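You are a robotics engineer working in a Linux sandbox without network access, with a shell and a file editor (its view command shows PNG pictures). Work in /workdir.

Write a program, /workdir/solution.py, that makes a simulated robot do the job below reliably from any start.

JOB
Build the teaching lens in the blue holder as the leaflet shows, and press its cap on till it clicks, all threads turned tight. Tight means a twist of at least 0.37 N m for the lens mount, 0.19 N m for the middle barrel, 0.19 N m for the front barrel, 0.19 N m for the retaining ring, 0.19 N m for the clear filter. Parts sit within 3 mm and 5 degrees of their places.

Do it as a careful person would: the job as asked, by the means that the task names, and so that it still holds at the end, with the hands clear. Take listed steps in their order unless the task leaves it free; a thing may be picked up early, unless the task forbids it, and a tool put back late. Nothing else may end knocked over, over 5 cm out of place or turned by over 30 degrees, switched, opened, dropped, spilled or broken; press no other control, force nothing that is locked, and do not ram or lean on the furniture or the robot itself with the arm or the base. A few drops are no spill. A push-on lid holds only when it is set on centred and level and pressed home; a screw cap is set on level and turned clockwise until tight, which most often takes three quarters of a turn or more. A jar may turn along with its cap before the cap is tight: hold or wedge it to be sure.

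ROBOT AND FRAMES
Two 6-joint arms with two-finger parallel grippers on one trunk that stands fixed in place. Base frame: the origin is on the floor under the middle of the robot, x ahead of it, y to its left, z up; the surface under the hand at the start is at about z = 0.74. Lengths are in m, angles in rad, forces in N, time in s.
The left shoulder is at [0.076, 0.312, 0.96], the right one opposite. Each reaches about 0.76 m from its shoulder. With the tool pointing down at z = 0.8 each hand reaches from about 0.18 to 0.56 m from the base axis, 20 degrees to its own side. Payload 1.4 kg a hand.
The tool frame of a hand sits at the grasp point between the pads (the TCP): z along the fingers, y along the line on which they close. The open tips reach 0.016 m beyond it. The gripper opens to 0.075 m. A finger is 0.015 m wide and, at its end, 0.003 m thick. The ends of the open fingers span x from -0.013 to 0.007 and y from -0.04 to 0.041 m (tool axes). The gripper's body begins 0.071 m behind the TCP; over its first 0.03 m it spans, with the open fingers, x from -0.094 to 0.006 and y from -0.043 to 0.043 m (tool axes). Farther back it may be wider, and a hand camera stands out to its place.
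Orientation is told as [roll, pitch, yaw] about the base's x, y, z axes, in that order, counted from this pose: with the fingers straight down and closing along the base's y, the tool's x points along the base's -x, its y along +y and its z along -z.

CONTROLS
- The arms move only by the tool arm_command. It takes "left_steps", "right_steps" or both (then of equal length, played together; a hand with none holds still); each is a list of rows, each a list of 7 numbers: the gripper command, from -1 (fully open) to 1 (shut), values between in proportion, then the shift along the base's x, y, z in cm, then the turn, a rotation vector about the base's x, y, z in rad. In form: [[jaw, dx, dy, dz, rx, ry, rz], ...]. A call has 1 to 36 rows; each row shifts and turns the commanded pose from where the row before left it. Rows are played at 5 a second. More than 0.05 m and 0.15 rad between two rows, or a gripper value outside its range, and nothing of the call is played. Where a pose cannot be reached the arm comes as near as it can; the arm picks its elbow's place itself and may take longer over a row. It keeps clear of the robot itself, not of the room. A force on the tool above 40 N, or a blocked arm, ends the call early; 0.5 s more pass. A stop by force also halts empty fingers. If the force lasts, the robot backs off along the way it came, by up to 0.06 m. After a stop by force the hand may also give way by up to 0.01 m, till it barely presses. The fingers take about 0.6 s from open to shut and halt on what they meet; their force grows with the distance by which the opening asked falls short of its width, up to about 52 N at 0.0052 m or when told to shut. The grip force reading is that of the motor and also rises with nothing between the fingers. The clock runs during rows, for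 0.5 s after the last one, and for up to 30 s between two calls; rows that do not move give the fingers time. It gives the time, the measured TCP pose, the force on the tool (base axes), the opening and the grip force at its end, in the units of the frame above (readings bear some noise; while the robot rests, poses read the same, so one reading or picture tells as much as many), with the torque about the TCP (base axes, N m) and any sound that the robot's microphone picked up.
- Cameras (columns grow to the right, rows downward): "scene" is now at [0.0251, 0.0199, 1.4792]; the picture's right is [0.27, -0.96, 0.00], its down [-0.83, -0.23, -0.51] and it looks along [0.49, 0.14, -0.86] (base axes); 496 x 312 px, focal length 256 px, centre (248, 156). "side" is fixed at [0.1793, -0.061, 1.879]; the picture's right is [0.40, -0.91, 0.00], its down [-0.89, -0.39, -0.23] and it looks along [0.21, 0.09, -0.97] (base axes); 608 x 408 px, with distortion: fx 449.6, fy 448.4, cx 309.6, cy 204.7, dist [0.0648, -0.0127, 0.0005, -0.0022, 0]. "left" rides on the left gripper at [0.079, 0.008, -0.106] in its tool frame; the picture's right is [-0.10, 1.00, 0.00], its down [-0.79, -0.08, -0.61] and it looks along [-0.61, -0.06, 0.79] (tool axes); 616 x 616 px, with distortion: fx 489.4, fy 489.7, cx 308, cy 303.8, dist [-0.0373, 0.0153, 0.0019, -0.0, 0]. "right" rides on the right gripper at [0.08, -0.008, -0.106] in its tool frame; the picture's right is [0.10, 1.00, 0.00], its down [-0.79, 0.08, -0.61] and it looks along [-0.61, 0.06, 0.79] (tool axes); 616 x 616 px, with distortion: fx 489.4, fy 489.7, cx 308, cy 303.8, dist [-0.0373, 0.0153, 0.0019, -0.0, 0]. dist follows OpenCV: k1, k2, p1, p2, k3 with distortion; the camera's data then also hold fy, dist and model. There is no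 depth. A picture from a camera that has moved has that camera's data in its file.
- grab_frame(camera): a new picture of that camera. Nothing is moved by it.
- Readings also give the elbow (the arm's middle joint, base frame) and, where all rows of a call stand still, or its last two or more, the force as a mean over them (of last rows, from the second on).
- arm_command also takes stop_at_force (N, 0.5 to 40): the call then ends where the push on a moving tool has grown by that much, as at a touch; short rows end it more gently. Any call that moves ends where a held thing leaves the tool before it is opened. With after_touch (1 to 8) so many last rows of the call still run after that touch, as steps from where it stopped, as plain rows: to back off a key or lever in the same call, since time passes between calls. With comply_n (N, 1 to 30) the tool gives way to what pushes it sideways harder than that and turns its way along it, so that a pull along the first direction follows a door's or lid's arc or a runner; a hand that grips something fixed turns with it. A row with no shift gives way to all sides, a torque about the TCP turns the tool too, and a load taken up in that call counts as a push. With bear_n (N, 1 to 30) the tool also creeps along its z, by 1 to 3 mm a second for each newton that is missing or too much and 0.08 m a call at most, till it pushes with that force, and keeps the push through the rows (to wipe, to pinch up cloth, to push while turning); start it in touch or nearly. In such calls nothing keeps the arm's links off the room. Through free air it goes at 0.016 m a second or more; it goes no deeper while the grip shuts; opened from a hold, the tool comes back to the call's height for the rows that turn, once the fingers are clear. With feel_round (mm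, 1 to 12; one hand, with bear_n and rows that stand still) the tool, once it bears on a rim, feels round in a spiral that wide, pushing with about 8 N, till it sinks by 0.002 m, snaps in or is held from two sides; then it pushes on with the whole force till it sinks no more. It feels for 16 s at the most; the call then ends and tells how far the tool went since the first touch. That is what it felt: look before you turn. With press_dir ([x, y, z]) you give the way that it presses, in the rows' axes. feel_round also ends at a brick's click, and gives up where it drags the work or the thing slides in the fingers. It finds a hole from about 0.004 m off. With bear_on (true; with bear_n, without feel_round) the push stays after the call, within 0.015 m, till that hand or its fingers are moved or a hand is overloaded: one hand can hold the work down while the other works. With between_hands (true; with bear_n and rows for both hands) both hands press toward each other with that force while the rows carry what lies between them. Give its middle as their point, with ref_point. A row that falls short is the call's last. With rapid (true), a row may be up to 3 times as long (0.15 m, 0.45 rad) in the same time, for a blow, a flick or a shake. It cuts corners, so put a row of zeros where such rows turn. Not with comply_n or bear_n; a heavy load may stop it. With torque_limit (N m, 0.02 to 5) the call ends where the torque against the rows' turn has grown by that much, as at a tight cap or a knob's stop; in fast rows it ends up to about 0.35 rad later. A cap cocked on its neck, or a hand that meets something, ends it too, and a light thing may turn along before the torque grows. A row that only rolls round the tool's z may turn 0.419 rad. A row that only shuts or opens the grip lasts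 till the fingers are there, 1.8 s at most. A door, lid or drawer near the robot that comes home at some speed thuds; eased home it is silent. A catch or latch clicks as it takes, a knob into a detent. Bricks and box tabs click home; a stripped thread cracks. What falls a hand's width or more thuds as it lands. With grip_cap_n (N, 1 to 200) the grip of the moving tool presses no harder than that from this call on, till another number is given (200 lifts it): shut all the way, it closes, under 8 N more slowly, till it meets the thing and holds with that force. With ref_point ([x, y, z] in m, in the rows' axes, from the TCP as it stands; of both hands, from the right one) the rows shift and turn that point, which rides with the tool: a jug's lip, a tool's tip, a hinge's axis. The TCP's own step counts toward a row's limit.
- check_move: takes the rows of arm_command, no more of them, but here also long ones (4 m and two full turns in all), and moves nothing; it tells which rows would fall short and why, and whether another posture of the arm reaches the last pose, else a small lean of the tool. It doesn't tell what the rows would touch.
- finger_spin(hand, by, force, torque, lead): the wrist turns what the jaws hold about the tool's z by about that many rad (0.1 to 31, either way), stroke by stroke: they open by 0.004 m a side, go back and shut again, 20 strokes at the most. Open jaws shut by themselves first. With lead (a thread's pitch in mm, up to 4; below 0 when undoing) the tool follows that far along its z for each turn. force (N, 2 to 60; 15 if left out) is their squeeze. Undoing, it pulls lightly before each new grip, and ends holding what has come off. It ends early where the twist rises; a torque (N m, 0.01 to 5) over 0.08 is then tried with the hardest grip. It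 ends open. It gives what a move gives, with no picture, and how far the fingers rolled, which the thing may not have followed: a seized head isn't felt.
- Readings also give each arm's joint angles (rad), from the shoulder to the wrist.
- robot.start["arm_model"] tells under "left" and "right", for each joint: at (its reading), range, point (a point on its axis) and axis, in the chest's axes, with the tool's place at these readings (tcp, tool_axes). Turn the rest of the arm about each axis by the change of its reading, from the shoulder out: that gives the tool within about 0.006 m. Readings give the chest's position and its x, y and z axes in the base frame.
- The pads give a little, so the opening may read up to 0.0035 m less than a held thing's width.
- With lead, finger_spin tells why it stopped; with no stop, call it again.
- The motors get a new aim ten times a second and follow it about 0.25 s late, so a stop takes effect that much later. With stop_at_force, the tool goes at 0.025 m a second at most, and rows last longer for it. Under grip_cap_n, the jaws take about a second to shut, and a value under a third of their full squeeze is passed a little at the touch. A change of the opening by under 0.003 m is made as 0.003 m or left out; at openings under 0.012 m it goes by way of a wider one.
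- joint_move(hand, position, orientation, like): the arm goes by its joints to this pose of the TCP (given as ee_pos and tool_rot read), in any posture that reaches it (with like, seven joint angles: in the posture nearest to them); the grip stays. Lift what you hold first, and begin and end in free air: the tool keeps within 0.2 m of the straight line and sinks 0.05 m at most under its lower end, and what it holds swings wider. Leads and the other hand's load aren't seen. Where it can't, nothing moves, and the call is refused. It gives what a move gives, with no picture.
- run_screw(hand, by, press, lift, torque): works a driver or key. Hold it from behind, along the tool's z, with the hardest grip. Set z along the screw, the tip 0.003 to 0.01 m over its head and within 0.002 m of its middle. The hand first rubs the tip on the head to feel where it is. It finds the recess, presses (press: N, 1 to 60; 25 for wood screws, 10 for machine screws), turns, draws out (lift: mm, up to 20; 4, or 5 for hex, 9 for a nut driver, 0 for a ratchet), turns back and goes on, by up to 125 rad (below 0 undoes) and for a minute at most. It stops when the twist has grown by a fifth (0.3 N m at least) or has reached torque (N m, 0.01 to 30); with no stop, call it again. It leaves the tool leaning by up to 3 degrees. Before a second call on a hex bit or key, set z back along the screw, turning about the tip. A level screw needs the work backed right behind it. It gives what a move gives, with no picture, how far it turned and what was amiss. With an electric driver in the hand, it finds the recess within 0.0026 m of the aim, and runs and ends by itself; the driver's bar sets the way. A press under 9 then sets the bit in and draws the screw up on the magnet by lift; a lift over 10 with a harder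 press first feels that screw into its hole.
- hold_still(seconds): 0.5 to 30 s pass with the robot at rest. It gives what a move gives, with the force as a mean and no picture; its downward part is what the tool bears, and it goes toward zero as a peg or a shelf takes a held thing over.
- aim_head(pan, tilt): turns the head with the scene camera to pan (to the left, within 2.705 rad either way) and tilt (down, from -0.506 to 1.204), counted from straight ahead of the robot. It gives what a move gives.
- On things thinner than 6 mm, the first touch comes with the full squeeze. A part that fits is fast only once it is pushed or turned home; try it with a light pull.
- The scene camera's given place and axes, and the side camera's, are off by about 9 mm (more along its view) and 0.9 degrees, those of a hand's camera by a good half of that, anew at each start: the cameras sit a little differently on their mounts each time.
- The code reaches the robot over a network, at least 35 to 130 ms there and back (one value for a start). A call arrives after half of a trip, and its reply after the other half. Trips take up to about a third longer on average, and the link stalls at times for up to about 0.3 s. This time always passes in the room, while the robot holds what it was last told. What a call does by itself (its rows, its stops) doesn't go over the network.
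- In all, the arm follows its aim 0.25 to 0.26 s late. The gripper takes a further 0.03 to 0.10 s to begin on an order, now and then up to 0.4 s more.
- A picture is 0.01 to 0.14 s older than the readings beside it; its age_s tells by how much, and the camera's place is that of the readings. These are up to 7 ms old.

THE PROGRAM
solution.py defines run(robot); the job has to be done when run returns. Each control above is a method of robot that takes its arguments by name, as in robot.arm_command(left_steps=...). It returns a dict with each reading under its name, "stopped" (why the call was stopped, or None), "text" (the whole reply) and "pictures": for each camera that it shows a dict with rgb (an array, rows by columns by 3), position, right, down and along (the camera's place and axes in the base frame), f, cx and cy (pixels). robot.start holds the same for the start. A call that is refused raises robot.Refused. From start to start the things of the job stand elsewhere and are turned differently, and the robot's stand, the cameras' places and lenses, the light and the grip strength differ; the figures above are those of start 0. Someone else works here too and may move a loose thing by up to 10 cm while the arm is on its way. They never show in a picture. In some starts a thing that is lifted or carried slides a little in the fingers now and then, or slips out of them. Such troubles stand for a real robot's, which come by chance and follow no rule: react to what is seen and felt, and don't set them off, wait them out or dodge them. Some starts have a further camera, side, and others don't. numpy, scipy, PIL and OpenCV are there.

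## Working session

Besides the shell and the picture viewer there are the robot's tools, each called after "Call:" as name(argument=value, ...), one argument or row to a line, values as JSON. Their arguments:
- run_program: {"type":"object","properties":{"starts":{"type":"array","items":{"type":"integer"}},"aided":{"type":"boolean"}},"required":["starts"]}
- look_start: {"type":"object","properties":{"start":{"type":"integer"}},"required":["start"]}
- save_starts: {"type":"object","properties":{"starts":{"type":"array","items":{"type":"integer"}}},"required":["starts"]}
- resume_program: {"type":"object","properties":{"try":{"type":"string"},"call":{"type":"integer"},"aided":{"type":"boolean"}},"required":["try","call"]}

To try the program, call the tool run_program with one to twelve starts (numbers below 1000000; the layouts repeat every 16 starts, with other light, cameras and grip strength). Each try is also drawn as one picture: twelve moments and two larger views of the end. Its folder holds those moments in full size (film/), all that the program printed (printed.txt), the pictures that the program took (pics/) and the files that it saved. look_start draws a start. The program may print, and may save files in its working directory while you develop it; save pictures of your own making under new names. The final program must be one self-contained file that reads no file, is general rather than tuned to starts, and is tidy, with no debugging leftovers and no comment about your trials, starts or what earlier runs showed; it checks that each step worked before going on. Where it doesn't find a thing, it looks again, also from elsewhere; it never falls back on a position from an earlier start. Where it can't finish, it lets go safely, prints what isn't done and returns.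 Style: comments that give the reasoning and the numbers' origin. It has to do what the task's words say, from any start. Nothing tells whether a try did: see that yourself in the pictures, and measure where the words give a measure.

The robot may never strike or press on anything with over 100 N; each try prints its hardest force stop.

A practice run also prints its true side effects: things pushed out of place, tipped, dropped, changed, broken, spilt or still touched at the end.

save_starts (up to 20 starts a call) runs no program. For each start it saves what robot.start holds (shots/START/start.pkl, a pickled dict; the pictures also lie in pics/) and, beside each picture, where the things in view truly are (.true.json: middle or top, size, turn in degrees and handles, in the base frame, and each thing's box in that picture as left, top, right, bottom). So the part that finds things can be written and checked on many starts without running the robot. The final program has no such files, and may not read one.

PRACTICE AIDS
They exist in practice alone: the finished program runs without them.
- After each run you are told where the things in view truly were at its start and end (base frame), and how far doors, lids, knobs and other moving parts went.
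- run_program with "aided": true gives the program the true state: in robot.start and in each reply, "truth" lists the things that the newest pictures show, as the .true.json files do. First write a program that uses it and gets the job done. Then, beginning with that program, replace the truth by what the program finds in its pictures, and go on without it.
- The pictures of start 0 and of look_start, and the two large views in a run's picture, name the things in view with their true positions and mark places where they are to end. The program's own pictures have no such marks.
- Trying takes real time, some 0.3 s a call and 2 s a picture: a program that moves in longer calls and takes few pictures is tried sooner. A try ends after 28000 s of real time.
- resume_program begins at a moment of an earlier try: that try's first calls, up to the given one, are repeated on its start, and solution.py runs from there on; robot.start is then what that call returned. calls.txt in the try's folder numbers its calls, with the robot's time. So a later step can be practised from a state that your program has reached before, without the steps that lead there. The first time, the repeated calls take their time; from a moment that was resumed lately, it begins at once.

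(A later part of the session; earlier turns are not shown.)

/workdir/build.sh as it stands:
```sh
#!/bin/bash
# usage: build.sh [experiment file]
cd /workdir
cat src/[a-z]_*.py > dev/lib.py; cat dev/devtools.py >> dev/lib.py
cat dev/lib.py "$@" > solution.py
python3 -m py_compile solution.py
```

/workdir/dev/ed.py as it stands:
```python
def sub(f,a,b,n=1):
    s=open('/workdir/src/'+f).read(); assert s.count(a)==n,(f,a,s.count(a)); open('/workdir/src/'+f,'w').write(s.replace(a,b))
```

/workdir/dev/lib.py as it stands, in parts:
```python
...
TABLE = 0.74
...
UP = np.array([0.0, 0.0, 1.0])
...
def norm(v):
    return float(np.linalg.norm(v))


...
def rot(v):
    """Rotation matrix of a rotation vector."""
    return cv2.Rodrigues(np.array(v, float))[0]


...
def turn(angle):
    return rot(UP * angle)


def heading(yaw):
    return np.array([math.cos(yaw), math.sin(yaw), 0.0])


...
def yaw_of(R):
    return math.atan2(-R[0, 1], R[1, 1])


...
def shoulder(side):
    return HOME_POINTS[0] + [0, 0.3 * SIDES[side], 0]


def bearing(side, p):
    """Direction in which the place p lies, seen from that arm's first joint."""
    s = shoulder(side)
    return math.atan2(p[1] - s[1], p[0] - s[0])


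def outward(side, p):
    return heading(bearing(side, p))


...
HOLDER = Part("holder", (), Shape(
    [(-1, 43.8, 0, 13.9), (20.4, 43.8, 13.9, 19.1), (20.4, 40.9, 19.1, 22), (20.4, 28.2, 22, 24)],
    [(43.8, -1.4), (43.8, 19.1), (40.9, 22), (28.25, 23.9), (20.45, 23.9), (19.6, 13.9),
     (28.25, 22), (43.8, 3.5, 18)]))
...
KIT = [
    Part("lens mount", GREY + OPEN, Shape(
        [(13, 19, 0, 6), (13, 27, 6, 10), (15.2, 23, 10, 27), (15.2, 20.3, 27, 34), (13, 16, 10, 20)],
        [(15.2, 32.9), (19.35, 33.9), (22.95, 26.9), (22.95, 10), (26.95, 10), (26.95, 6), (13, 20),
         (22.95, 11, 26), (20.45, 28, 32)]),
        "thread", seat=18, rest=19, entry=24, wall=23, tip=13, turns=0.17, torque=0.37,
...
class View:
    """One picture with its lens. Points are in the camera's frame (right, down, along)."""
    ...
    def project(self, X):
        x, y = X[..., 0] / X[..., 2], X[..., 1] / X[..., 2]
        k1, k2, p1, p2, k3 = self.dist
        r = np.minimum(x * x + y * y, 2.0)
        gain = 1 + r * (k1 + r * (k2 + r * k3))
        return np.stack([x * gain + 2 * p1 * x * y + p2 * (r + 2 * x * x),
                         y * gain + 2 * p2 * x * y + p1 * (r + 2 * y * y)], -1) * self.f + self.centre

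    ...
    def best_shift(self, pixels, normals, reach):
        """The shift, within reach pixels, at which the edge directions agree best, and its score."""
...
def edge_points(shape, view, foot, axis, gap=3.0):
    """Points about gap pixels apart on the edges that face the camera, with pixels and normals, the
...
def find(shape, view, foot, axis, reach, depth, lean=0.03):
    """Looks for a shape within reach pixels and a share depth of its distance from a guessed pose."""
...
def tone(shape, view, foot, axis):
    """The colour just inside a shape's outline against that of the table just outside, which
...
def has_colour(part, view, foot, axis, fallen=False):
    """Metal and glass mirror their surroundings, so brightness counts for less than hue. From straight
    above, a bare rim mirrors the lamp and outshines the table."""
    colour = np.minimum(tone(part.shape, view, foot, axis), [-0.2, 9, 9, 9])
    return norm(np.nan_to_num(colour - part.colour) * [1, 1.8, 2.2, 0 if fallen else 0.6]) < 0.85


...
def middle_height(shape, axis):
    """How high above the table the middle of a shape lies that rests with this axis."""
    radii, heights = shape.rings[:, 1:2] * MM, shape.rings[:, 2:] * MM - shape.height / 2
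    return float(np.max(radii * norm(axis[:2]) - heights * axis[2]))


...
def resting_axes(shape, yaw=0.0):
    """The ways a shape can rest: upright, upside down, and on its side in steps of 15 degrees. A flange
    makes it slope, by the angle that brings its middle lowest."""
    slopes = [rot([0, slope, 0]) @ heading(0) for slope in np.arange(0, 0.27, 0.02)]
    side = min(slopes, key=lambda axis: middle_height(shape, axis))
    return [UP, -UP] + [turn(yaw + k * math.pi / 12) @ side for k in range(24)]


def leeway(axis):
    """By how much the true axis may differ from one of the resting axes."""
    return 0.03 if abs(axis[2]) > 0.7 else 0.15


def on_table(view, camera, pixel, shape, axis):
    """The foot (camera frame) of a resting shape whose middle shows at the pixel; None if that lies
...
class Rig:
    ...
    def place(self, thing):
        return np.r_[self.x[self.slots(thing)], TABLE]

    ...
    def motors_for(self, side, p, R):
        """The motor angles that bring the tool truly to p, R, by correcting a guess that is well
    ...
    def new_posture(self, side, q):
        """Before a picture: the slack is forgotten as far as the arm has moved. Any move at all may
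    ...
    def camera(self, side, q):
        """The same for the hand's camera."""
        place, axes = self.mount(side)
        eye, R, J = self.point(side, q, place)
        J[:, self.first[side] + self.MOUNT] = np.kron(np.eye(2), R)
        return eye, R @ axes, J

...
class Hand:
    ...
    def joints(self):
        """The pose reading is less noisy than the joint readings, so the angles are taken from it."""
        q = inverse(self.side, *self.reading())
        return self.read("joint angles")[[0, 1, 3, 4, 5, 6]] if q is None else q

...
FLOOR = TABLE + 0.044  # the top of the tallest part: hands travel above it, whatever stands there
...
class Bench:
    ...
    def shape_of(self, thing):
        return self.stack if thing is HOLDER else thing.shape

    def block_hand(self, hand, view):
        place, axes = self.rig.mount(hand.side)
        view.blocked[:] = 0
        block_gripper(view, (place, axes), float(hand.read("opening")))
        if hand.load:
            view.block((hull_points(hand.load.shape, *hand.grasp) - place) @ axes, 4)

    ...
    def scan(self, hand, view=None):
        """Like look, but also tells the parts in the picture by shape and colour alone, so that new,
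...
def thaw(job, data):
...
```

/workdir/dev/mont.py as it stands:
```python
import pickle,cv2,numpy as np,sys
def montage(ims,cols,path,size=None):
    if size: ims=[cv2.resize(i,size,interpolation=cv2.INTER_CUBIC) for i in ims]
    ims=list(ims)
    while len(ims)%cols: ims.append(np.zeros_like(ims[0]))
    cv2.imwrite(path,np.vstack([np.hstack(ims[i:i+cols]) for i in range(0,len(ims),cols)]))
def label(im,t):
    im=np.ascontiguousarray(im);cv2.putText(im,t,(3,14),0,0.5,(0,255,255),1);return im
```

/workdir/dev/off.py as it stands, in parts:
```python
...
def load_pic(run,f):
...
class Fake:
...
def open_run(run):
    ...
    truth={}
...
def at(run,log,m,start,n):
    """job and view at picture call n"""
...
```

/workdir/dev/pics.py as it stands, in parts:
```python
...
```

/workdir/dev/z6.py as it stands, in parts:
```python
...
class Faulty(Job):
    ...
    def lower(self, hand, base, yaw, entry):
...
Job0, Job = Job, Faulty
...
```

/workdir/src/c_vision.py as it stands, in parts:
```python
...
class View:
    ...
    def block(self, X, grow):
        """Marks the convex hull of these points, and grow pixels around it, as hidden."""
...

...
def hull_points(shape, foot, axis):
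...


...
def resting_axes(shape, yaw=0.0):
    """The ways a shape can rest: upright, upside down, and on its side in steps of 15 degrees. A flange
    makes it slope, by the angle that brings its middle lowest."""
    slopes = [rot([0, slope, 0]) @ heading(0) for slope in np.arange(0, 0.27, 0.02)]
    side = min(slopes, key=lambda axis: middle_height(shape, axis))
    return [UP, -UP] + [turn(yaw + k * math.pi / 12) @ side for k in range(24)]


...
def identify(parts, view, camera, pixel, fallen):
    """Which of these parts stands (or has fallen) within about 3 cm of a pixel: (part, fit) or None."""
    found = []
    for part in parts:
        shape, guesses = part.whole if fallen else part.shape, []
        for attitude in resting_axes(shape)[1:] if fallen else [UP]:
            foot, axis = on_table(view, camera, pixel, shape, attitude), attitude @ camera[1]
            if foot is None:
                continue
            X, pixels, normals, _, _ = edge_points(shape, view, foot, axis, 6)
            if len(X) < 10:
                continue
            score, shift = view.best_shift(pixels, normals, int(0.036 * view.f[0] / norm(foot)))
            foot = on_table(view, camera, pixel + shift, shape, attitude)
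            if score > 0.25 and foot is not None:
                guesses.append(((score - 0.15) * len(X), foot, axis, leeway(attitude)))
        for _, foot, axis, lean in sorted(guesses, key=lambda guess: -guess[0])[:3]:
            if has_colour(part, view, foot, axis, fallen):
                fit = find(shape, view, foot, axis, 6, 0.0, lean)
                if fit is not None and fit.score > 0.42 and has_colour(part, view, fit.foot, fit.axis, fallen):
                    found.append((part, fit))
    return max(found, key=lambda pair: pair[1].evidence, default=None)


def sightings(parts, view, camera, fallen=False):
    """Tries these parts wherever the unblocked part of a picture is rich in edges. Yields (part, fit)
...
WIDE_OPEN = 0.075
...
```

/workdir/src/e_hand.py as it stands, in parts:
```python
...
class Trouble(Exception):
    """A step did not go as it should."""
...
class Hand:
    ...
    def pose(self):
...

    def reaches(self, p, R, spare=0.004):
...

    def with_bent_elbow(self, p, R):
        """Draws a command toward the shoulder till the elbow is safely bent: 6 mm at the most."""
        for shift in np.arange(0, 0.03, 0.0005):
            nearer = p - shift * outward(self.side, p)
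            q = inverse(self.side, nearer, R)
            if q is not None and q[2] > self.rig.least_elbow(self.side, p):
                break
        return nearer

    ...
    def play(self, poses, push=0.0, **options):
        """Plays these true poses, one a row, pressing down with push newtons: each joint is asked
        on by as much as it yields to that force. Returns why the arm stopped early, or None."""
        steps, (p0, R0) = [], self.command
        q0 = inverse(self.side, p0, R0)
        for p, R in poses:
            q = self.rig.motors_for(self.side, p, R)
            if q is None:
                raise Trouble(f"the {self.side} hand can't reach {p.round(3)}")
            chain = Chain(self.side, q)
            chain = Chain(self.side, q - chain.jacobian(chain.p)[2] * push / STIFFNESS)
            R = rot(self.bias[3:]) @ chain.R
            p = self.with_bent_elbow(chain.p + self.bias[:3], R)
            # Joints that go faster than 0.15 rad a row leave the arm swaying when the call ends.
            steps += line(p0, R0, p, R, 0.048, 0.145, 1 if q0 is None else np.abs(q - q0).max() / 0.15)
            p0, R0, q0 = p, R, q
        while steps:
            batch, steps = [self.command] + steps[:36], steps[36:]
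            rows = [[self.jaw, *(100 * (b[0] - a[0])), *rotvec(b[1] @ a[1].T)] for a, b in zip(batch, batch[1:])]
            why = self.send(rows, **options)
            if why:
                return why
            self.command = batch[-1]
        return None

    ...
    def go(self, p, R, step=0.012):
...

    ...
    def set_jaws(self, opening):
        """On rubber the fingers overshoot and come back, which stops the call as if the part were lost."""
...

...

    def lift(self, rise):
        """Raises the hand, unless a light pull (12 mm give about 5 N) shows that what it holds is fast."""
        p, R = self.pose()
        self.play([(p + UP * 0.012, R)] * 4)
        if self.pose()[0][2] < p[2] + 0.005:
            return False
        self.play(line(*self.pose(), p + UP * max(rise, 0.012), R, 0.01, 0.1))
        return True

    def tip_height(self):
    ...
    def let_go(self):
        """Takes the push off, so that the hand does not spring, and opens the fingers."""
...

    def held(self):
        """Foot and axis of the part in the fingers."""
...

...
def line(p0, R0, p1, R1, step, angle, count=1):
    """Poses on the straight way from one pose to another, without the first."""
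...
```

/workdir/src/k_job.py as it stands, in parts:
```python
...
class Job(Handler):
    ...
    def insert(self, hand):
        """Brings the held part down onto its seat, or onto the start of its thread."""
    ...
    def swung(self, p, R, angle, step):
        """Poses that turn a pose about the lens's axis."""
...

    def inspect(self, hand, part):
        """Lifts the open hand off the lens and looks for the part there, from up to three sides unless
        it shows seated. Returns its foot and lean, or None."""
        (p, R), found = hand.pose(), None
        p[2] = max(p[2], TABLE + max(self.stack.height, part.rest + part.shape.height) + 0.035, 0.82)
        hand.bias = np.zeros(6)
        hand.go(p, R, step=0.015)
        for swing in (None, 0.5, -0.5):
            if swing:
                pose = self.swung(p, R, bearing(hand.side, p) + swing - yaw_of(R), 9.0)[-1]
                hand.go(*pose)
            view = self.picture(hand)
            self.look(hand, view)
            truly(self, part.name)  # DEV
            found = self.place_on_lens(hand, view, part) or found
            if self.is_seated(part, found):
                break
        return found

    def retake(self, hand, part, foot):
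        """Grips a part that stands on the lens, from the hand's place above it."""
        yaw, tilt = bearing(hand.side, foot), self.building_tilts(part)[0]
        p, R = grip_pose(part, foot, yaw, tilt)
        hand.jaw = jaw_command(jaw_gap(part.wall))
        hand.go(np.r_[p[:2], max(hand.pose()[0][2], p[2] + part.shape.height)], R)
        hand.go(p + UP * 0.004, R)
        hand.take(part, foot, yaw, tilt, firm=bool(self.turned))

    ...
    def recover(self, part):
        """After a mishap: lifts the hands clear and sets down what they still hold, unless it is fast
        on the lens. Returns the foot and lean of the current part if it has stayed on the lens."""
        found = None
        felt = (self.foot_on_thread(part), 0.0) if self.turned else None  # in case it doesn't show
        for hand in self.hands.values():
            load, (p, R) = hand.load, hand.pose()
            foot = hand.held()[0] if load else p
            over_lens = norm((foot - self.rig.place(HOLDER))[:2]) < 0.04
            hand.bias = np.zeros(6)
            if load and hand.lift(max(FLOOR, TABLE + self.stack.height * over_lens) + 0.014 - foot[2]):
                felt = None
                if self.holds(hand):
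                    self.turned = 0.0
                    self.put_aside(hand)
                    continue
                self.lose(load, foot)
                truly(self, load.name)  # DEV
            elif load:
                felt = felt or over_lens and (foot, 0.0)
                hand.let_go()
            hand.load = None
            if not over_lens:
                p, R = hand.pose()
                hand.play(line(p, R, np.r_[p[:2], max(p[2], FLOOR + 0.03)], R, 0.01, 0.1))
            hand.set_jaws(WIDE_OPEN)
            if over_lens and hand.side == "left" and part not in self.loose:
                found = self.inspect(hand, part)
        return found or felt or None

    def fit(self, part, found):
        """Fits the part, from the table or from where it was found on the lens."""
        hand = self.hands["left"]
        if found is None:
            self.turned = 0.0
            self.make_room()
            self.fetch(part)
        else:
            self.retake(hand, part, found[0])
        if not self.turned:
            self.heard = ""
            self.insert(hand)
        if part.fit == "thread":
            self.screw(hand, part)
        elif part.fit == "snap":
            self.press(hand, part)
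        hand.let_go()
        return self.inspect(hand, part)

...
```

View /workdir/v/a.png

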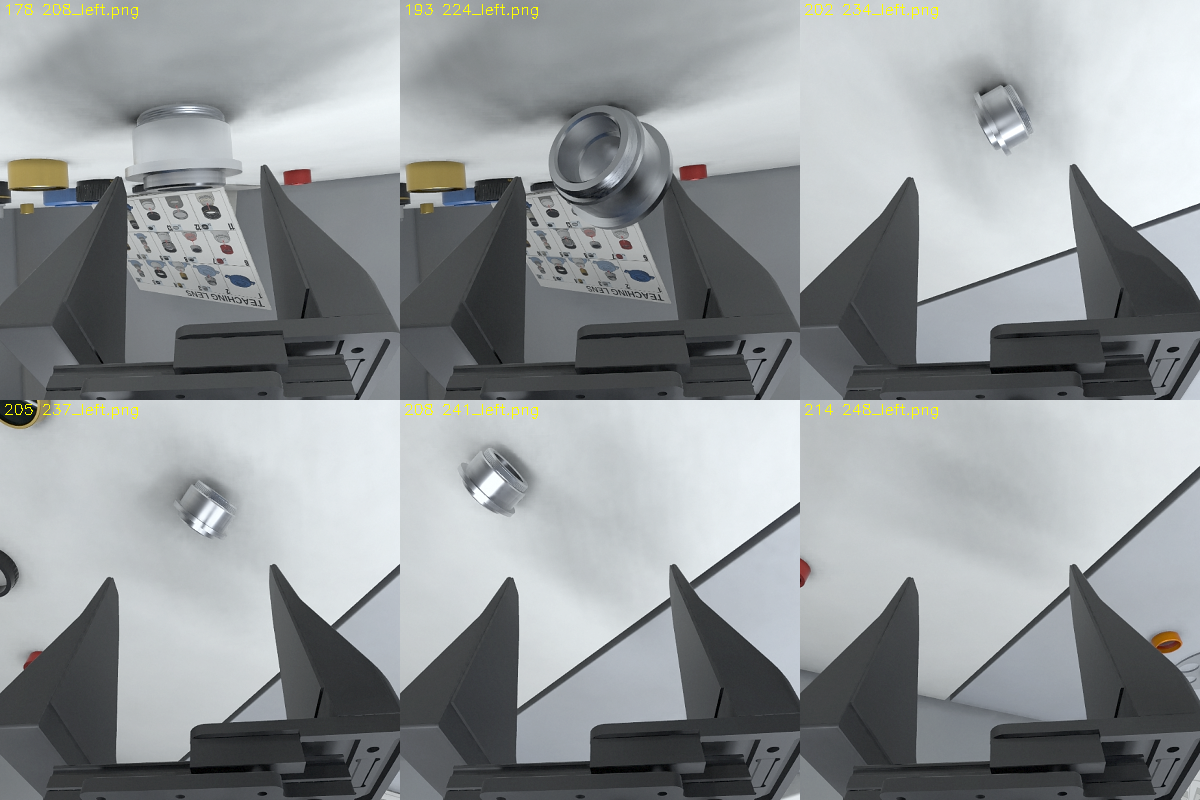

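```bash
cd /workdir/dev; cat off.py; cat t74.py; sed -n 1,200p ../src/c_vision.py
```

```text
import sys,pickle,os,json,glob,time
import lib
from lib import *
from pics import picmap
lib.say=lambda *a:None
def load_pic(run,f):
    d=json.load(open(f'/workdir/runs/{run}/pics/{f[:-4]}.json'));d['rgb']=cv2.imread(f'/workdir/runs/{run}/pics/{f}')[...,::-1].copy();return d
class Fake:
    Refused=Exception
    def __init__(s,start): s.start=start
def open_run(run):
    log=pickle.load(open(f'/workdir/runs/{run}/log.pkl','rb'));m=picmap(run)
    truth={}
    for e in log:
        for t in e['r'].get('truth') or []: truth.setdefault(t['name'],t)
    start=next(e['r'] for e in log if 'clock' in e['r'])
    return log,m,truth,start
def at(run,log,m,start,n):
    """job and view at picture call n"""
    e=next(e for e in log if e['n']==n);job=Job(Fake(start));thaw(job,e['state']);job.last=thaw(job,e['state'])['last']
    pic=load_pic(run,m[n]);side=e['k']['camera']
    job.robot.grab_frame=lambda camera:{'pictures':{camera:pic}}
    hand=job.hands[side];return job,hand,job.picture(hand)
SURVEYS=sorted(os.path.basename(r) for r in glob.glob('/workdir/runs/02[01]_*'))
from off import *
from mont import *
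run=sys.argv[1];name=sys.argv[2]
log,m,truth,start=open_run(run);ims=[]
part=next(p for p in KIT if p.name==name)
for n in map(int,sys.argv[3:]):
    e=next(e for e in log if e['n']==n);job=Job(Fake(start));job.last=thaw(job,e['state'])['last'];hand=job.hands[e['k']['camera']]
    view=View(load_pic(run,m[n]));view.q=hand.joints();job.rig.new_posture(hand.side,view.q);job.block_hand(hand,view)
    foot,axis,G=job.rig.expect(hand.side,view.q,part)
    print(n,'q',view.q.round(3),'expect',foot*1e3,'sd',(np.sqrt(np.diag(G@job.rig.C@G.T))*1e3).round(1))
    for depth in (0.0,0.02,0.05,0.1):
        f=find(part.shape,view,foot,axis,15,depth)
        print('  ',depth,'%.2f'%f.score,((f.foot-foot)*1e3).round(1),np.degrees(np.cross(axis,f.axis)).round(1),(np.sqrt(np.diag(np.linalg.inv(0.3*f.information)))*1e3).round(2))
    X,px,*_=edge_points(part.shape,view,f.foot,f.axis);c=view.project(f.foot+f.axis*part.shape.height/2);h=110;S=500
    im=cv2.getRectSubPix(view.rgb[...,::-1].copy(),(2*h,2*h),tuple(map(float,c)));im=cv2.resize((255*(im/255.)**0.6).astype(np.uint8),(S,S),interpolation=cv2.INTER_CUBIC)
    for p in px: cv2.circle(im,tuple((((p-c)*S/2/h+S/2-0.5)*16).round().astype(int).tolist()),16,(0,0,255),-1,cv2.LINE_AA,4)
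    ims.append(label(im,str(n)))
montage(ims,len(ims),'/workdir/v/a.png')
# ----------------------------------------------------------------------------------------------
# Finding a known shape in a picture
# ----------------------------------------------------------------------------------------------

class View:
    """One picture with its lens. Points are in the camera's frame (right, down, along)."""

    def __init__(self, picture):
        self.rgb = picture["rgb"]
        self.rows, self.columns = self.rgb.shape[:2]
        self.f = np.array([picture["f"], picture.get("fy", picture["f"])], float)
        self.centre = np.array([picture["cx"], picture["cy"]], float)
        self.dist = np.array(picture.get("dist", np.zeros(5)), float)
        u, _, v = np.linalg.svd(np.column_stack([picture["right"], picture["down"], picture["along"]]))
        self.given = np.array(picture["position"], float), u @ v
        self.smooth = cv2.GaussianBlur(self.rgb.astype(np.float32), (0, 0), 0.6)
        self.blocked = np.zeros((self.rows, self.columns), np.uint8)
        # Edge direction as a doubled-angle vector of length 0..1, so that faint and strong edges of
        # either polarity count alike. The square root evens out the grain; 0.07 is its slope.
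        root = cv2.GaussianBlur(np.sqrt(self.smooth + 4), (0, 0), 0.8)
        gx, gy = cv2.Sobel(root, cv2.CV_32F, 1, 0) / 8, cv2.Sobel(root, cv2.CV_32F, 0, 1) / 8
        xx, xy, yy = (gx * gx).mean(2), (gx * gy).mean(2), (gy * gy).mean(2)
        self.directions = np.dstack([xx - yy, 2 * xy]) / (xx + yy + 0.07 ** 2)[..., None]

    def project(self, X):
        x, y = X[..., 0] / X[..., 2], X[..., 1] / X[..., 2]
        k1, k2, p1, p2, k3 = self.dist
        r = np.minimum(x * x + y * y, 2.0)
        gain = 1 + r * (k1 + r * (k2 + r * k3))
        return np.stack([x * gain + 2 * p1 * x * y + p2 * (r + 2 * x * x),
                         y * gain + 2 * p2 * x * y + p1 * (r + 2 * y * y)], -1) * self.f + self.centre

    def rays(self, pixels):
        K = np.array([[self.f[0], 0, self.centre[0]], [0, self.f[1], self.centre[1]], [0, 0, 1]])
        flat = cv2.undistortPoints(np.array(pixels, float).reshape(-1, 1, 2), K, self.dist).reshape(-1, 2)
        return np.column_stack([flat, np.ones(len(flat))])

    def trace(self, X, tangents):
        """Pixels and unit normals of edge points, and which of them the picture shows."""
        pixels = self.project(X)
        t = self.project(X + 1e-4 * tangents) - pixels
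        normals = np.column_stack([t[:, 1], -t[:, 0]]) / (np.linalg.norm(t, axis=1)[:, None] + 1e-12)
        return pixels, normals, self.shows(pixels) & (X[:, 2] > 0.02)

    def shows(self, pixels):
        ok = np.all((pixels > 4) & (pixels < [self.columns - 5, self.rows - 5]), axis=1)
        column, row = pixels[ok].round().astype(int).T
        ok[ok] = self.blocked[row, column] == 0
        return ok

    def block(self, X, grow):
        """Marks the convex hull of these points, and grow pixels around it, as hidden."""
        X = X[X[:, 2] > 0.01]
        if len(X) > 2:
            hull = cv2.convexHull(self.project(X).clip(-5000, 5000).round().astype(np.int32))
            cv2.fillConvexPoly(self.blocked, hull, 1)
            cv2.polylines(self.blocked, [hull], True, 1, 2 * grow + 1)

    def best_shift(self, pixels, normals, reach):
        """The shift, within reach pixels, at which the edge directions agree best, and its score."""
        field = cv2.copyMakeBorder(self.directions, reach, reach, reach, reach, cv2.BORDER_CONSTANT)
        size = 2 * reach + 1
        score = np.zeros((size, size), np.float32)
        for (column, row), (nx, ny) in zip(pixels.round().astype(int), normals):
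            window = field[row:row + size, column:column + size]
            score += (nx * nx - ny * ny) * window[..., 0] + 2 * nx * ny * window[..., 1]
        row, column = np.unravel_index(score.argmax(), score.shape)
        return score[row, column] / len(pixels), np.array([column - reach, row - reach], float)

    def nearest_edges(self, pixels, normals, reach):
        """For each point, the way along its normal to the nearest edge and that edge's clarity 0..1."""
        steps = np.arange(-reach - 1, reach + 1.01, 0.5)
        line = pixels[:, None] + normals[:, None] * steps[None, :, None]
        along = np.column_stack([-normals[:, 1], normals[:, 0]])[:, None]
        profile = sum(cv2.remap(self.smooth, (line + along * k).astype(np.float32), None, cv2.INTER_CUBIC,
                                borderMode=cv2.BORDER_REPLICATE) for k in (-1.2, 0, 1.2)) / 3
        slope = np.sqrt(((profile[:, 2:] - profile[:, :-2]) ** 2).mean(2))
        contrast = slope[:, 1:-1] ** 2 / (4 * (profile[:, 2:-2].mean(2).clip(0) + 4))
        peak = (slope[:, 1:-1] >= slope[:, :-2]) & (slope[:, 1:-1] > slope[:, 2:])
        clarity = peak * contrast / (contrast + 0.15 ** 2)
        steps = steps[2:-2]
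        j = (clarity * np.exp(-0.5 * (steps / (0.6 * reach)) ** 2)).argmax(1)
        i = np.arange(len(j))
        a, b, c = slope[i, j], slope[i, j + 1], slope[i, j + 2]
        return steps[j] + 0.5 * np.clip(0.5 * (a - c) / np.minimum(a - 2 * b + c, -1e-6), -0.5, 0.5), clarity[i, j]

    def pixels_per_metre(self, X, normals):
        """How far an edge moves along its normal as its point X moves."""
        g = normals * self.f / X[:, 2:]
        return np.column_stack([g, -(g * X[:, :2]).sum(1) / X[:, 2]])


def hidden_by(rings, X, eye):
    """Which points X a shape's rings hide from the eye (all in the shape's frame). The rings are
    shrunk by half a millimetre, or they would hide their own chamfered edges."""
    d = eye - X
    dz = np.where(abs(d[:, 2]) < 1e-9, 1e-9, d[:, 2])
    a, b, c = (d[:, :2] ** 2).sum(1) + 1e-12, (d[:, :2] * X[:, :2]).sum(1), (X[:, :2] ** 2).sum(1)
    hidden = np.zeros(len(X), bool)
    for inner, outer, z0, z1 in (rings + [0.5, -0.5, 0.5, -0.5]) * MM:
        ta, tb = (z0 - X[:, 2]) / dz, (z1 - X[:, 2]) / dz
        t0, t1 = np.maximum(np.minimum(ta, tb), 0), np.minimum(np.maximum(ta, tb), 1)
        near, first, last = ((a * t + 2 * b) * t + c for t in (np.clip(-b / a, t0, t1), t0, t1))
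        hidden |= (t1 > t0) & (near < outer ** 2) & (np.maximum(first, last) > max(inner, 0) ** 2)
    return hidden


def edge_points(shape, view, foot, axis, gap=3.0):
    """Points about gap pixels apart on the edges that face the camera, with pixels and normals, the
    edges' numbers, and the share of such points that is in the picture and not blocked."""
    F = shape.warp @ frame_of(axis)
    eye = -np.linalg.solve(F, foot)
    density = view.f[0] / norm(foot + axis * shape.height / 2) / gap
    azimuth, distance = math.atan2(eye[1], eye[0]), math.hypot(eye[0], eye[1])
    rows = []
    for number, edge in enumerate(shape.edges):
        r, z = edge[0] * MM, edge[1] * MM
        if len(edge) == 2:
            n = max(12, int(2 * math.pi * r * density))
            t = azimuth + (np.arange(n) + 0.5) * 2 * math.pi / n
            rows.append(np.column_stack([r * np.cos(t), r * np.sin(t), np.full(n, z),
                                         -np.sin(t), np.cos(t), np.zeros(n), np.full(n, number)]))
        elif distance > 1.3 * r:
            length = edge[2] * MM - z
            n = max(1, int(length * density * distance / norm(eye)))
            for t in azimuth + np.array([-1, 1]) * math.acos(r / distance):
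                rows.append([[r * math.cos(t), r * math.sin(t), z + length * (k + 0.5) / n, 0, 0, 1, number]
                             for k in range(n)])
    rows = np.vstack(rows)
    rows = rows[~hidden_by(shape.rings, rows[:, :3], eye)]
    X = rows[:, :3] @ F.T + foot
    pixels, normals, ok = view.trace(X, rows[:, 3:6] @ F.T)
    return X[ok], pixels[ok], normals[ok], rows[ok, 6].astype(int), ok.mean() if len(ok) else 0.0


class Fit:
    """A shape's pose in the camera's frame. information: the inverse covariance of the foot's place
    and of the axis's lean (about the x and y of frame_of). score: 0..1, how much of the edge was
    found. share: how much of it is in view. evidence: grows with the length of edge found beyond the
    0.35 that a wrong shape gets by chance, so a plain shape does not win over a richer one."""

    def __init__(self, foot, axis, information, matches, share):
        self.foot, self.axis, self.information, self.share = foot, axis, information, share
        self.score, self.evidence = float(matches.mean()), float((matches - 0.35).sum())


def refine(shape, view, foot, axis, lean=0.03):
    """Draws a pose that is a few pixels off onto the edges (robust Gauss-Newton)."""
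    first_foot, first_axis = foot, axis
    prior = np.array([1 / 0.01 ** 2] * 3 + [1 / lean ** 2] * 2)
    for reach in (5, 4, 3, 3, 2, 2, 2):
        X, pixels, normals, _, share = edge_points(shape, view, foot, axis)
        if len(X) < 15:
            return None
        way, clarity = view.nearest_edges(pixels, normals, reach)
        g, F = view.pixels_per_metre(X, normals), frame_of(axis)[:, :2]
        J = np.column_stack([g, np.cross(X - foot, g) @ F])
        back, step = np.r_[first_foot - foot, F.T @ np.cross(axis, first_axis)], np.zeros(5)
        for _ in range(4):
            weight = 0.5 * clarity / (1 + ((way - J @ step) / (0.3 * reach)) ** 2) ** 2
            information = (J.T * weight) @ J
            step = np.linalg.solve(information + np.diag(prior), J.T @ (weight * way) + prior * back)
        foot, axis = foot + step[:3], rot(F @ step[3:]) @ axis
    return Fit(foot, axis, information, clarity * np.exp(-0.5 * ((way - J @ step) / 0.7) ** 2), share)


def find(shape, view, foot, axis, reach, depth, lean=0.03):
    """Looks for a shape within reach pixels and a share depth of its distance from a guessed pose."""
    guesses, middle = [], foot + axis * shape.height / 2
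    # One step in distance moves the outline by about a pixel and a half.
    count = int(min(4, depth * shape.radius * view.f[0] / norm(middle) / 1.5 + 0.5))
    for scale in 1 + depth * np.arange(-count, count + 1) / max(count, 1):
        X, pixels, normals, _, _ = edge_points(shape, view, middle * scale - middle + foot, axis, 5)
        if len(X) >= 10:
            score, shift = view.best_shift(pixels, normals, reach)
            ray = view.rays(view.project(middle) + shift)[0]
            swing = rot(between(middle / norm(middle), ray / norm(ray)))
            guesses.append((score, swing @ (middle * scale - middle + foot), swing @ axis))
    guesses.sort(key=lambda guess: -guess[0])
    fits = [refine(shape, view, foot, axis, lean) for _, foot, axis in guesses[:3]]
    return max(filter(None, fits), key=lambda fit: fit.score, default=None)


def hull_points(shape, foot, axis):
    t = np.linspace(0, 2 * math.pi, 24, endpoint=False)
    circles = [np.column_stack([r * np.cos(t), r * np.sin(t), np.full(24, z)])
               for _, r, z0, z1 in shape.rings * MM for z in (z0, z1)]
    return np.vstack(circles) @ frame_of(axis).T + foot


def tone(shape, view, foot, axis):
    """The colour just inside a shape's outline against that of the table just outside, which
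    cancels light and colour cast: log ratios of green, of red to green, of green to blue, and of
    green in the middle of the top. The table is the brighter half of what lies around."""
    corners = cv2.convexHull(view.project(hull_points(shape, foot, axis)).astype(np.float32))[:, 0]
    outline = np.vstack([corners + (np.roll(corners, 1, 0) - corners) * t for t in (0, 0.33, 0.67)])
    centre, top = corners.mean(0), view.project(foot + axis * shape.height)
    middle = top + np.vstack([(outline - centre) * scale for scale in (0.15, 0.3)])
    samples = []
    for pixels in (centre + (outline - centre) * 0.93, centre + (outline - centre) * 1.25, middle):
```

```bash
cd /workdir; ./build.sh dev/z6.py; cd dev; export OMP_NUM_THREADS=1 OPENBLAS_NUM_THREADS=1; cat > t90.py <<'E'
from off import *
from mont import *
run=sys.argv[1];name=sys.argv[2]
log,m,truth,start=open_run(run);ims=[]
part=next(p for p in KIT if p.name==name)
c=np.array(eval(sys.argv[3]))
for n in map(int,sys.argv[4:]):
    e=next(e for e in log if e['n']==n);job=Job(Fake(start));job.last=thaw(job,e['state'])['last'];hand=job.hands[e['k']['camera']]
    view=View(load_pic(run,m[n]));view.q=hand.joints();job.rig.new_posture(hand.side,view.q);job.block_hand(hand,view)
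    eye,axes,_=job.rig.camera(hand.side,view.q);camera=eye,axes
    pixel=view.project((c-eye)@axes);shape=part.whole;gs=[]
    for k,attitude in enumerate(resting_axes(shape)[1:]):
        foot, axis = on_table(view, camera, pixel, shape, attitude), attitude @ camera[1]
        X, pixels, normals, _, _ = edge_points(shape, view, foot, axis, 6)
        score, shift = view.best_shift(pixels, normals, int(0.036 * view.f[0] / norm(foot)))
        foot = on_table(view, camera, pixel + shift, shape, attitude)
        fit = find(shape, view, foot, axis, 6, 0.0, leeway(attitude))
        gs.append(((score-0.15)*len(X),k,score,len(X),fit.score,fit.evidence,tone(part.shape,view,foot,axis).round(2),has_colour(part,view,foot,axis,True),fit))
    for g in sorted(gs,key=lambda g:-g[0])[:5]: print(n,'%.1f k%d coarse %.2f n %d fit %.2f ev %.0f'%g[:6],g[6:8])
    f=max(gs,key=lambda g:g[5])[-1]
    X,px,*_=edge_points(shape,view,f.foot,f.axis);cc=view.project(f.foot+f.axis*part.shape.height/2);h=70;S=400
    im=cv2.getRectSubPix(view.rgb[...,::-1].copy(),(2*h,2*h),tuple(map(float,cc)));im=cv2.resize(im,(S,S),interpolation=cv2.INTER_CUBIC)
    for p in px: cv2.circle(im,tuple((((p-cc)*S/2/h+S/2-0.5)*16).round().astype(int).tolist()),16,(0,0,255),-1,cv2.LINE_AA,4)
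    ims.append(label(im,str(n)))
montage(ims,len(ims),'/workdir/v/a.png')
E
python3 t90.py 046_start164 "lens mount" "[0.367,0.527,0.765]" 202 205 208
```

```text
202 52.7 k6 coarse 0.40 n 214 fit 0.28 ev -31 (array([-0.27, -0.01, -0.03, -0.09]), True)
202 51.6 k5 coarse 0.39 n 214 fit 0.27 ev -35 (array([-0.23, -0.01, -0.01, -0.09]), True)
202 51.4 k0 coarse 0.40 n 209 fit 0.27 ev -36 (array([-0.26, -0.  , -0.  , -0.3 ]), True)
202 46.5 k8 coarse 0.38 n 206 fit 0.32 ev -12 (array([-0.19, -0.  , -0.  , -0.18]), True)
202 41.8 k7 coarse 0.35 n 210 fit 0.32 ev -12 (array([-0.19, -0.  , -0.  , -0.19]), True)
205 52.7 k0 coarse 0.43 n 187 fit 0.32 ev -10 (array([-0.25, -0.01, -0.01, -0.45]), True)
205 39.3 k4 coarse 0.36 n 185 fit 0.30 ev -18 (array([-0.3 , -0.01, -0.02,  0.3 ]), True)
205 31.5 k11 coarse 0.30 n 213 fit 0.20 ev -55 (array([-0.17, -0.  , -0.  , -0.05]), True)
205 30.9 k5 coarse 0.32 n 185 fit 0.29 ev -24 (array([-0.29, -0.01, -0.02,  0.34]), True)
205 29.8 k6 coarse 0.31 n 185 fit 0.27 ev -27 (array([-0.2 , -0.  , -0.02,  0.33]), True)
208 53.4 k0 coarse 0.44 n 187 fit 0.33 ev -9 (array([-0.42, -0.01, -0.01, -0.7 ]), True)
208 40.9 k24 coarse 0.37 n 184 fit 0.35 ev -0 (array([-0.45, -0.  , -0.01,  0.26]), True)
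208 39.2 k13 coarse 0.35 n 195 fit 0.44 ev 36 (array([-0.46, -0.  , -0.02, -0.84]), True)
208 39.1 k1 coarse 0.36 n 188 fit 0.33 ev -8 (array([-0.49, -0.01, -0.01,  0.26]), True)
208 35.6 k12 coarse 0.33 n 197 fit 0.41 ev 25 (array([-0.45, -0.01, -0.02, -0.81]), True)
```

View /workdir/v/a.png

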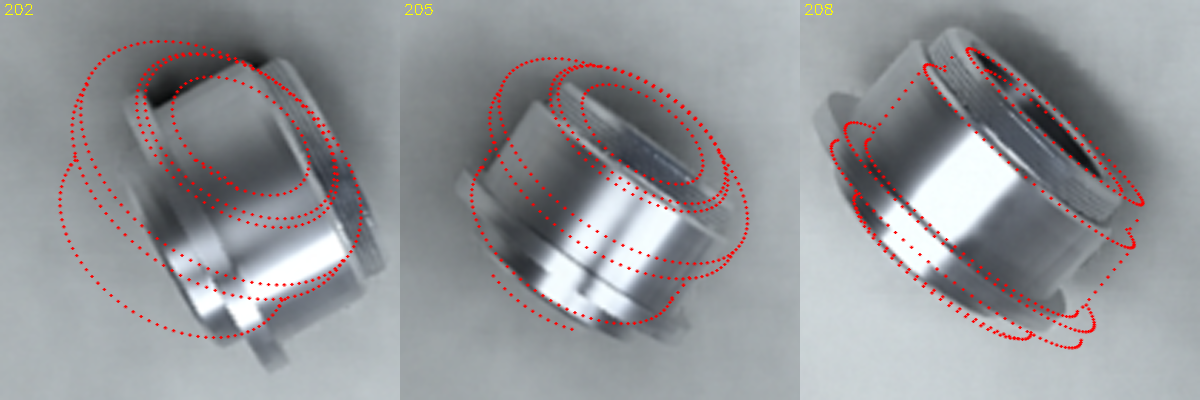

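```bash
cd /workdir/dev; export OMP_NUM_THREADS=1 OPENBLAS_NUM_THREADS=1; cat > t91.py <<'E'
from off import *
from mont import *
run=sys.argv[1];name=sys.argv[2]
log,m,truth,start=open_run(run);ims=[]
part=next(p for p in KIT if p.name==name)
c=np.array(eval(sys.argv[3]))
print(resting_axes(part.shape)[2], middle_height(part.shape,resting_axes(part.shape)[2]))
for n in map(int,sys.argv[4:]):
    e=next(e for e in log if e['n']==n);job=Job(Fake(start));job.last=thaw(job,e['state'])['last'];hand=job.hands[e['k']['camera']]
    view=View(load_pic(run,m[n]));view.q=hand.joints();job.rig.new_posture(hand.side,view.q);job.block_hand(hand,view)
    eye,axes,_=job.rig.camera(hand.side,view.q);camera=eye,axes
    pixel=view.project((c-eye)@axes);shape=part.whole;gs=[]
    for az in np.arange(0,360,5):
      for slope in (0.0,0.1,0.22):
        attitude=turn(math.radians(az))@rot([0,slope,0])@heading(0)
        foot, axis = on_table(view, camera, pixel, shape, attitude), attitude @ camera[1]
        X, pixels, normals, _, _ = edge_points(shape, view, foot, axis, 6)
        score, shift = view.best_shift(pixels, normals, 12)
        fit = find(shape, view, foot, axis, 12, 0.0, 0.1)
        gs.append((az,slope,score,len(X),fit.score,fit.evidence,shift,(axes@fit.axis).round(2),fit))
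    for g in sorted(gs,key=lambda g:-g[5])[:5]: print(n,'az %d slope %.2f coarse %.2f n %d fit %.2f ev %.0f'%g[:6],g[6:8])
    f=max(gs,key=lambda g:g[5])[-1]
    X,px,*_=edge_points(shape,view,f.foot,f.axis);cc=view.project(f.foot+f.axis*part.shape.height/2);h=70;S=400
    im=cv2.getRectSubPix(view.rgb[...,::-1].copy(),(2*h,2*h),tuple(map(float,cc)));im=cv2.resize(im,(S,S),interpolation=cv2.INTER_CUBIC)
    for p in px: cv2.circle(im,tuple((((p-cc)*S/2/h+S/2-0.5)*16).round().astype(int).tolist()),16,(0,0,255),-1,cv2.LINE_AA,4)
    ims.append(label(im,str(n)))
montage(ims,len(ims),'/workdir/v/a.png')
E
python3 t91.py 046_start164 "lens mount" "[0.367,0.527,0.765]" 202 205 208
```

```text
[ 0.9713  0.     -0.2377] 0.024717799685868028
202 az 175 slope 0.22 coarse 0.42 n 194 fit 0.66 ev 136 (array([-5., -4.]), array([-0.96,  0.11, -0.24]))
202 az 170 slope 0.22 coarse 0.17 n 246 fit 0.62 ev 135 (array([-10., -10.]), array([-0.96,  0.12, -0.25]))
202 az 180 slope 0.10 coarse 0.18 n 219 fit 0.56 ev 86 (array([-7., -3.]), array([-0.98,  0.07, -0.17]))
202 az 175 slope 0.10 coarse 0.22 n 217 fit 0.47 ev 53 (array([-2., -9.]), array([-0.98,  0.12, -0.17]))
202 az 170 slope 0.10 coarse 0.23 n 207 fit 0.44 ev 38 (array([ 0., -5.]), array([-0.98,  0.17, -0.13]))
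205 az 175 slope 0.22 coarse 0.39 n 196 fit 0.67 ev 125 (array([-4., -1.]), array([-0.97,  0.1 , -0.22]))
205 az 170 slope 0.22 coarse 0.29 n 189 fit 0.56 ev 77 (array([-12.,  -6.]), array([-0.96,  0.13, -0.23]))
205 az 180 slope 0.22 coarse 0.20 n 196 fit 0.46 ev 43 (array([8., 6.]), array([-0.97,  0.08, -0.23]))
205 az 180 slope 0.10 coarse 0.23 n 196 fit 0.44 ev 36 (array([-1., -6.]), array([-0.99,  0.05, -0.12]))
205 az 175 slope 0.10 coarse 0.32 n 196 fit 0.42 ev 29 (array([-7., -9.]), array([-0.99,  0.09, -0.11]))
208 az 170 slope 0.22 coarse 0.44 n 195 fit 0.77 ev 164 (array([-5., -2.]), array([-0.97,  0.1 , -0.23]))
208 az 175 slope 0.22 coarse 0.59 n 197 fit 0.77 ev 164 (array([-3., -2.]), array([-0.97,  0.1 , -0.23]))
208 az 175 slope 0.10 coarse 0.40 n 192 fit 0.51 ev 60 (array([-3., -3.]), array([-0.99,  0.07, -0.15]))
208 az 170 slope 0.10 coarse 0.38 n 192 fit 0.49 ev 53 (array([-3., -5.]), array([-0.98,  0.13, -0.16]))
208 az 180 slope 0.22 coarse 0.35 n 197 fit 0.47 ev 47 (array([-2., -3.]), array([-0.98,  0.05, -0.21]))
```

View /workdir/v/a.png

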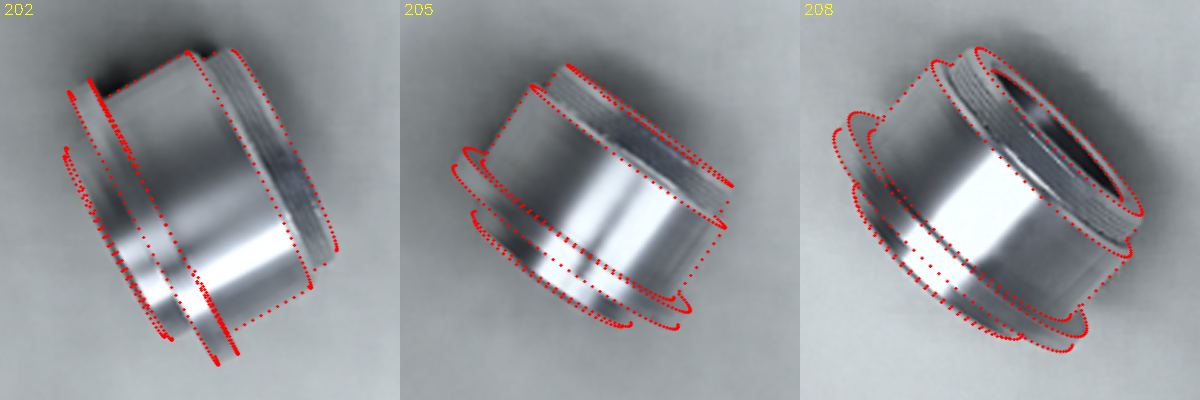

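```bash
cd /workdir/dev; cat > e1.py <<'E'
from ed import sub
sub('c_vision.py','''and on its side in steps of 15 degrees. A flange''','''and on its side in steps of 6 degrees. A flange''')
sub('c_vision.py','''[turn(yaw + k * math.pi / 12) @ side for k in range(24)]''','''[turn(yaw + k * math.pi / 30) @ side for k in range(60)]''')
sub('c_vision.py','''key=lambda guess: -guess[0])[:3]:
            if has_colour''','''key=lambda guess: -guess[0])[:8]:
            if has_colour''')
sub('e_hand.py','''    def with_bent_elbow(self, p, R):''','''    def motors_near(self, p, R):
        """The motor angles for a pose. One that is just out of reach is drawn toward the shoulder."""
        for shift in np.arange(0, 0.021, 0.002):
            q = self.rig.motors_for(self.side, p - shift * outward(self.side, p), R)
            if q is not None:
                return q
        raise Trouble(f"the {self.side} hand can't reach {p.round(3)}")

    def with_bent_elbow(self, p, R):''')
sub('e_hand.py','''            q = self.rig.motors_for(self.side, p, R)
            if q is None:
                raise Trouble(f"the {self.side} hand can't reach {p.round(3)}")
            chain = Chain''','''            q = self.motors_near(p, R)
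            chain = Chain''')
sub('e_hand.py','''    def lift(self, rise):
        """Raises the hand, unless a light pull (12 mm give about 5 N) shows that what it holds is fast."""
        p, R = self.pose()
        self.play([(p + UP * 0.012, R)] * 4)
        if self.pose()[0][2] < p[2] + 0.005:
            return False
        self.play(line(*self.pose(), p + UP * max(rise, 0.012), R, 0.01, 0.1))
        return True
''','''    def comes_up(self):
        """Whether the hand follows a light pull (12 mm give about 5 N), or what it holds is fast."""
        p, R = self.pose()
        self.bias = np.zeros(6)
        self.play([(p + UP * 0.012, R)] * 4)
        return self.pose()[0][2] > p[2] + 0.005
''')
sub('k_job.py','''    def inspect(self, hand, part):
        """Lifts the open hand off the lens and looks for the part there, from up to three sides unless
        it shows seated. Returns its foot and lean, or None."""
        (p, R), found = hand.pose(), None
        p[2] = max(p[2], TABLE + max(self.stack.height, part.rest + part.shape.height) + 0.035, 0.82)
        hand.bias = np.zeros(6)
        hand.go(p, R, step=0.015)
        for swing''','''    def is_at_lens(self, hand):
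        return norm((hand.pose()[0] - self.rig.place(HOLDER))[:2]) < 0.04

    def rise(self, hand, by):
        """Raises the hand, and returns the pose aimed at. Swung aside it reaches less high, so at the lens
        it swings back as it goes, if need be."""
        p, R = hand.pose()
        goal = p + UP * max(by, 0.0), R
        if self.is_at_lens(hand) and not hand.reaches(*goal):
            goal = self.swung(*goal, bearing(hand.side, p) - yaw_of(R), math.pi)[-1]
        hand.bias = np.zeros(6)
        hand.go(*goal)
        return goal

    def lift_off(self, hand):
        """Raises the held part above what stands there. False if it is fast."""
        if not hand.comes_up():
            return False
        self.rise(hand, max(FLOOR, TABLE + self.stack.height * self.is_at_lens(hand)) + 0.014 - hand.held()[0][2])
        return True

    def inspect(self, hand, part):
        """Lifts the open hand off the lens and looks for the part there, from up to three sides unless
        it shows seated. Returns its foot and lean, or None."""
        top, found = max(self.stack.height, part.rest + part.shape.height, 0.045), None
        p, R = self.rise(hand, TABLE + top + 0.035 - hand.pose()[0][2])
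        for swing''')
sub('k_job.py','''                pose = self.swung(p, R, bearing(hand.side, p) + swing - yaw_of(R), 9.0)[-1]
                hand.go(*pose)''','''                hand.go(*self.swung(p, R, bearing(hand.side, p) + swing - yaw_of(R), math.pi)[-1])''')
sub('k_job.py','''firm=bool(self.turned))''','''firm=not part.soft)''')
sub('k_job.py','''            load, (p, R) = hand.load, hand.pose()
            foot = hand.held()[0] if load else p
            over_lens = norm((foot - self.rig.place(HOLDER))[:2]) < 0.04
            hand.bias = np.zeros(6)
            if load and hand.lift(max(FLOOR, TABLE + self.stack.height * over_lens) + 0.014 - foot[2]):
                felt = None''','''            load, at_lens = hand.load, self.is_at_lens(hand)
            foot = hand.held()[0] if load else None
            if load and self.lift_off(hand):
                felt = None''')
sub('k_job.py','''                felt = felt or over_lens and (foot, 0.0)
                hand.let_go()
            hand.load = None
            if not over_lens:
                p, R = hand.pose()
                hand.play(line(p, R, np.r_[p[:2], max(p[2], FLOOR + 0.03)], R, 0.01, 0.1))
            hand.set_jaws(WIDE_OPEN)
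            if over_lens and''','''                felt = felt or at_lens and (foot, 0.0)
                hand.let_go()
            hand.load = None
            if not at_lens:
                self.rise(hand, FLOOR + 0.03 - hand.pose()[0][2])
            hand.set_jaws(WIDE_OPEN)
            if at_lens and''')
sub('k_job.py','''            self.heard = ""
            self.insert(hand)
''','''            self.heard = ""
            if found is None or self.lift_off(hand):
                self.insert(hand)
            else:
                self.lower(hand, self.rig.place(HOLDER), yaw_of(hand.pose()[1]), 0.0)
''')
E
python3 e1.py; cd ..; ./build.sh dev/z6.py; cd dev; export OMP_NUM_THREADS=1 OPENBLAS_NUM_THREADS=1; cat > t92.py <<'E'
from off import *
run=sys.argv[1];name=sys.argv[2]
log,m,truth,start=open_run(run)
part=next(p for p in KIT if p.name==name)
for n in map(int,sys.argv[3:]):
    e=next(e for e in log if e['n']==n);job=Job(Fake(start));job.last=thaw(job,e['state'])['last'];hand=job.hands[e['k']['camera']]
    view=View(load_pic(run,m[n]));view.q=hand.joints();job.rig.new_posture(hand.side,view.q)
    t0=time.time();seen=job.scan(hand,view);job.block_hand(hand,view)
    for thing,fit in seen.items():
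        if thing is not part: view.block(hull_points(job.shape_of(thing), fit.foot, fit.axis), 3)
    eye,axes,_=job.rig.camera(hand.side,view.q);t1=time.time()
    print(n,[('%.2f'%f.score,round(f.evidence),(eye+axes@f.foot).round(3),(axes@f.axis).round(2)) for _,f in sightings([part],view,(eye,axes),True)],'%.1f %.1f s'%(t1-t0,time.time()-t1))
E
python3 t92.py 046_start164 "lens mount" 202 205 208 211 214 227 230 233 360
```

```text
202 [('0.66', 155, array([0.385, 0.522, 0.77 ]), array([-0.96,  0.12, -0.25]))] 2.9 8.8 s
205 [('0.67', 125, array([0.384, 0.522, 0.768]), array([-0.97,  0.1 , -0.22]))] 3.0 7.6 s
208 [('0.77', 164, array([0.384, 0.523, 0.768]), array([-0.97,  0.1 , -0.23]))] 2.6 6.0 s
211 [] 1.5 4.9 s
214 [] 0.5 3.8 s
227 [] 1.2 11.9 s
230 [] 1.9 14.1 s
233 [('0.43', 21, array([0.773, 0.148, 0.776]), array([ 0.01, -0.01, -1.  ])), ('0.45', 30, array([0.814, 0.183, 0.771]), array([ 0.04,  0.99, -0.16]))] 2.1 20.1 s
360 [('0.56', 66, array([0.78 , 0.252, 0.773]), array([ 0.48,  0.83, -0.28])), ('0.47', 30, array([0.775, 0.219, 0.766]), array([-0.14, -0.96, -0.22]))] 1.3 9.7 s
```

```bash
cd /workdir; ./build.sh dev/z6.py; cd dev; export OMP_NUM_THREADS=1 OPENBLAS_NUM_THREADS=1; timeout 500 python3 plan.py "range(0,16,3)" "[0]" 2>&1 | tail -8 | cut -c1-200
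```

```text
0/0 ok 24s leaf 57  parts 17  swing 2.4 | 3
3/0 ok 23s leaf 73  parts 19  swing 1.6 | 4
6/0 ok 24s leaf 42  parts 17  swing 2.4 | 4
9/0 ok 22s leaf 40  parts 17  swing 2.3 | 5
12/0 ok 23s leaf 54  parts 15  swing 2.4 | 4
15/0 ok 23s leaf 35  parts 6  swing 1.6 | 6
```

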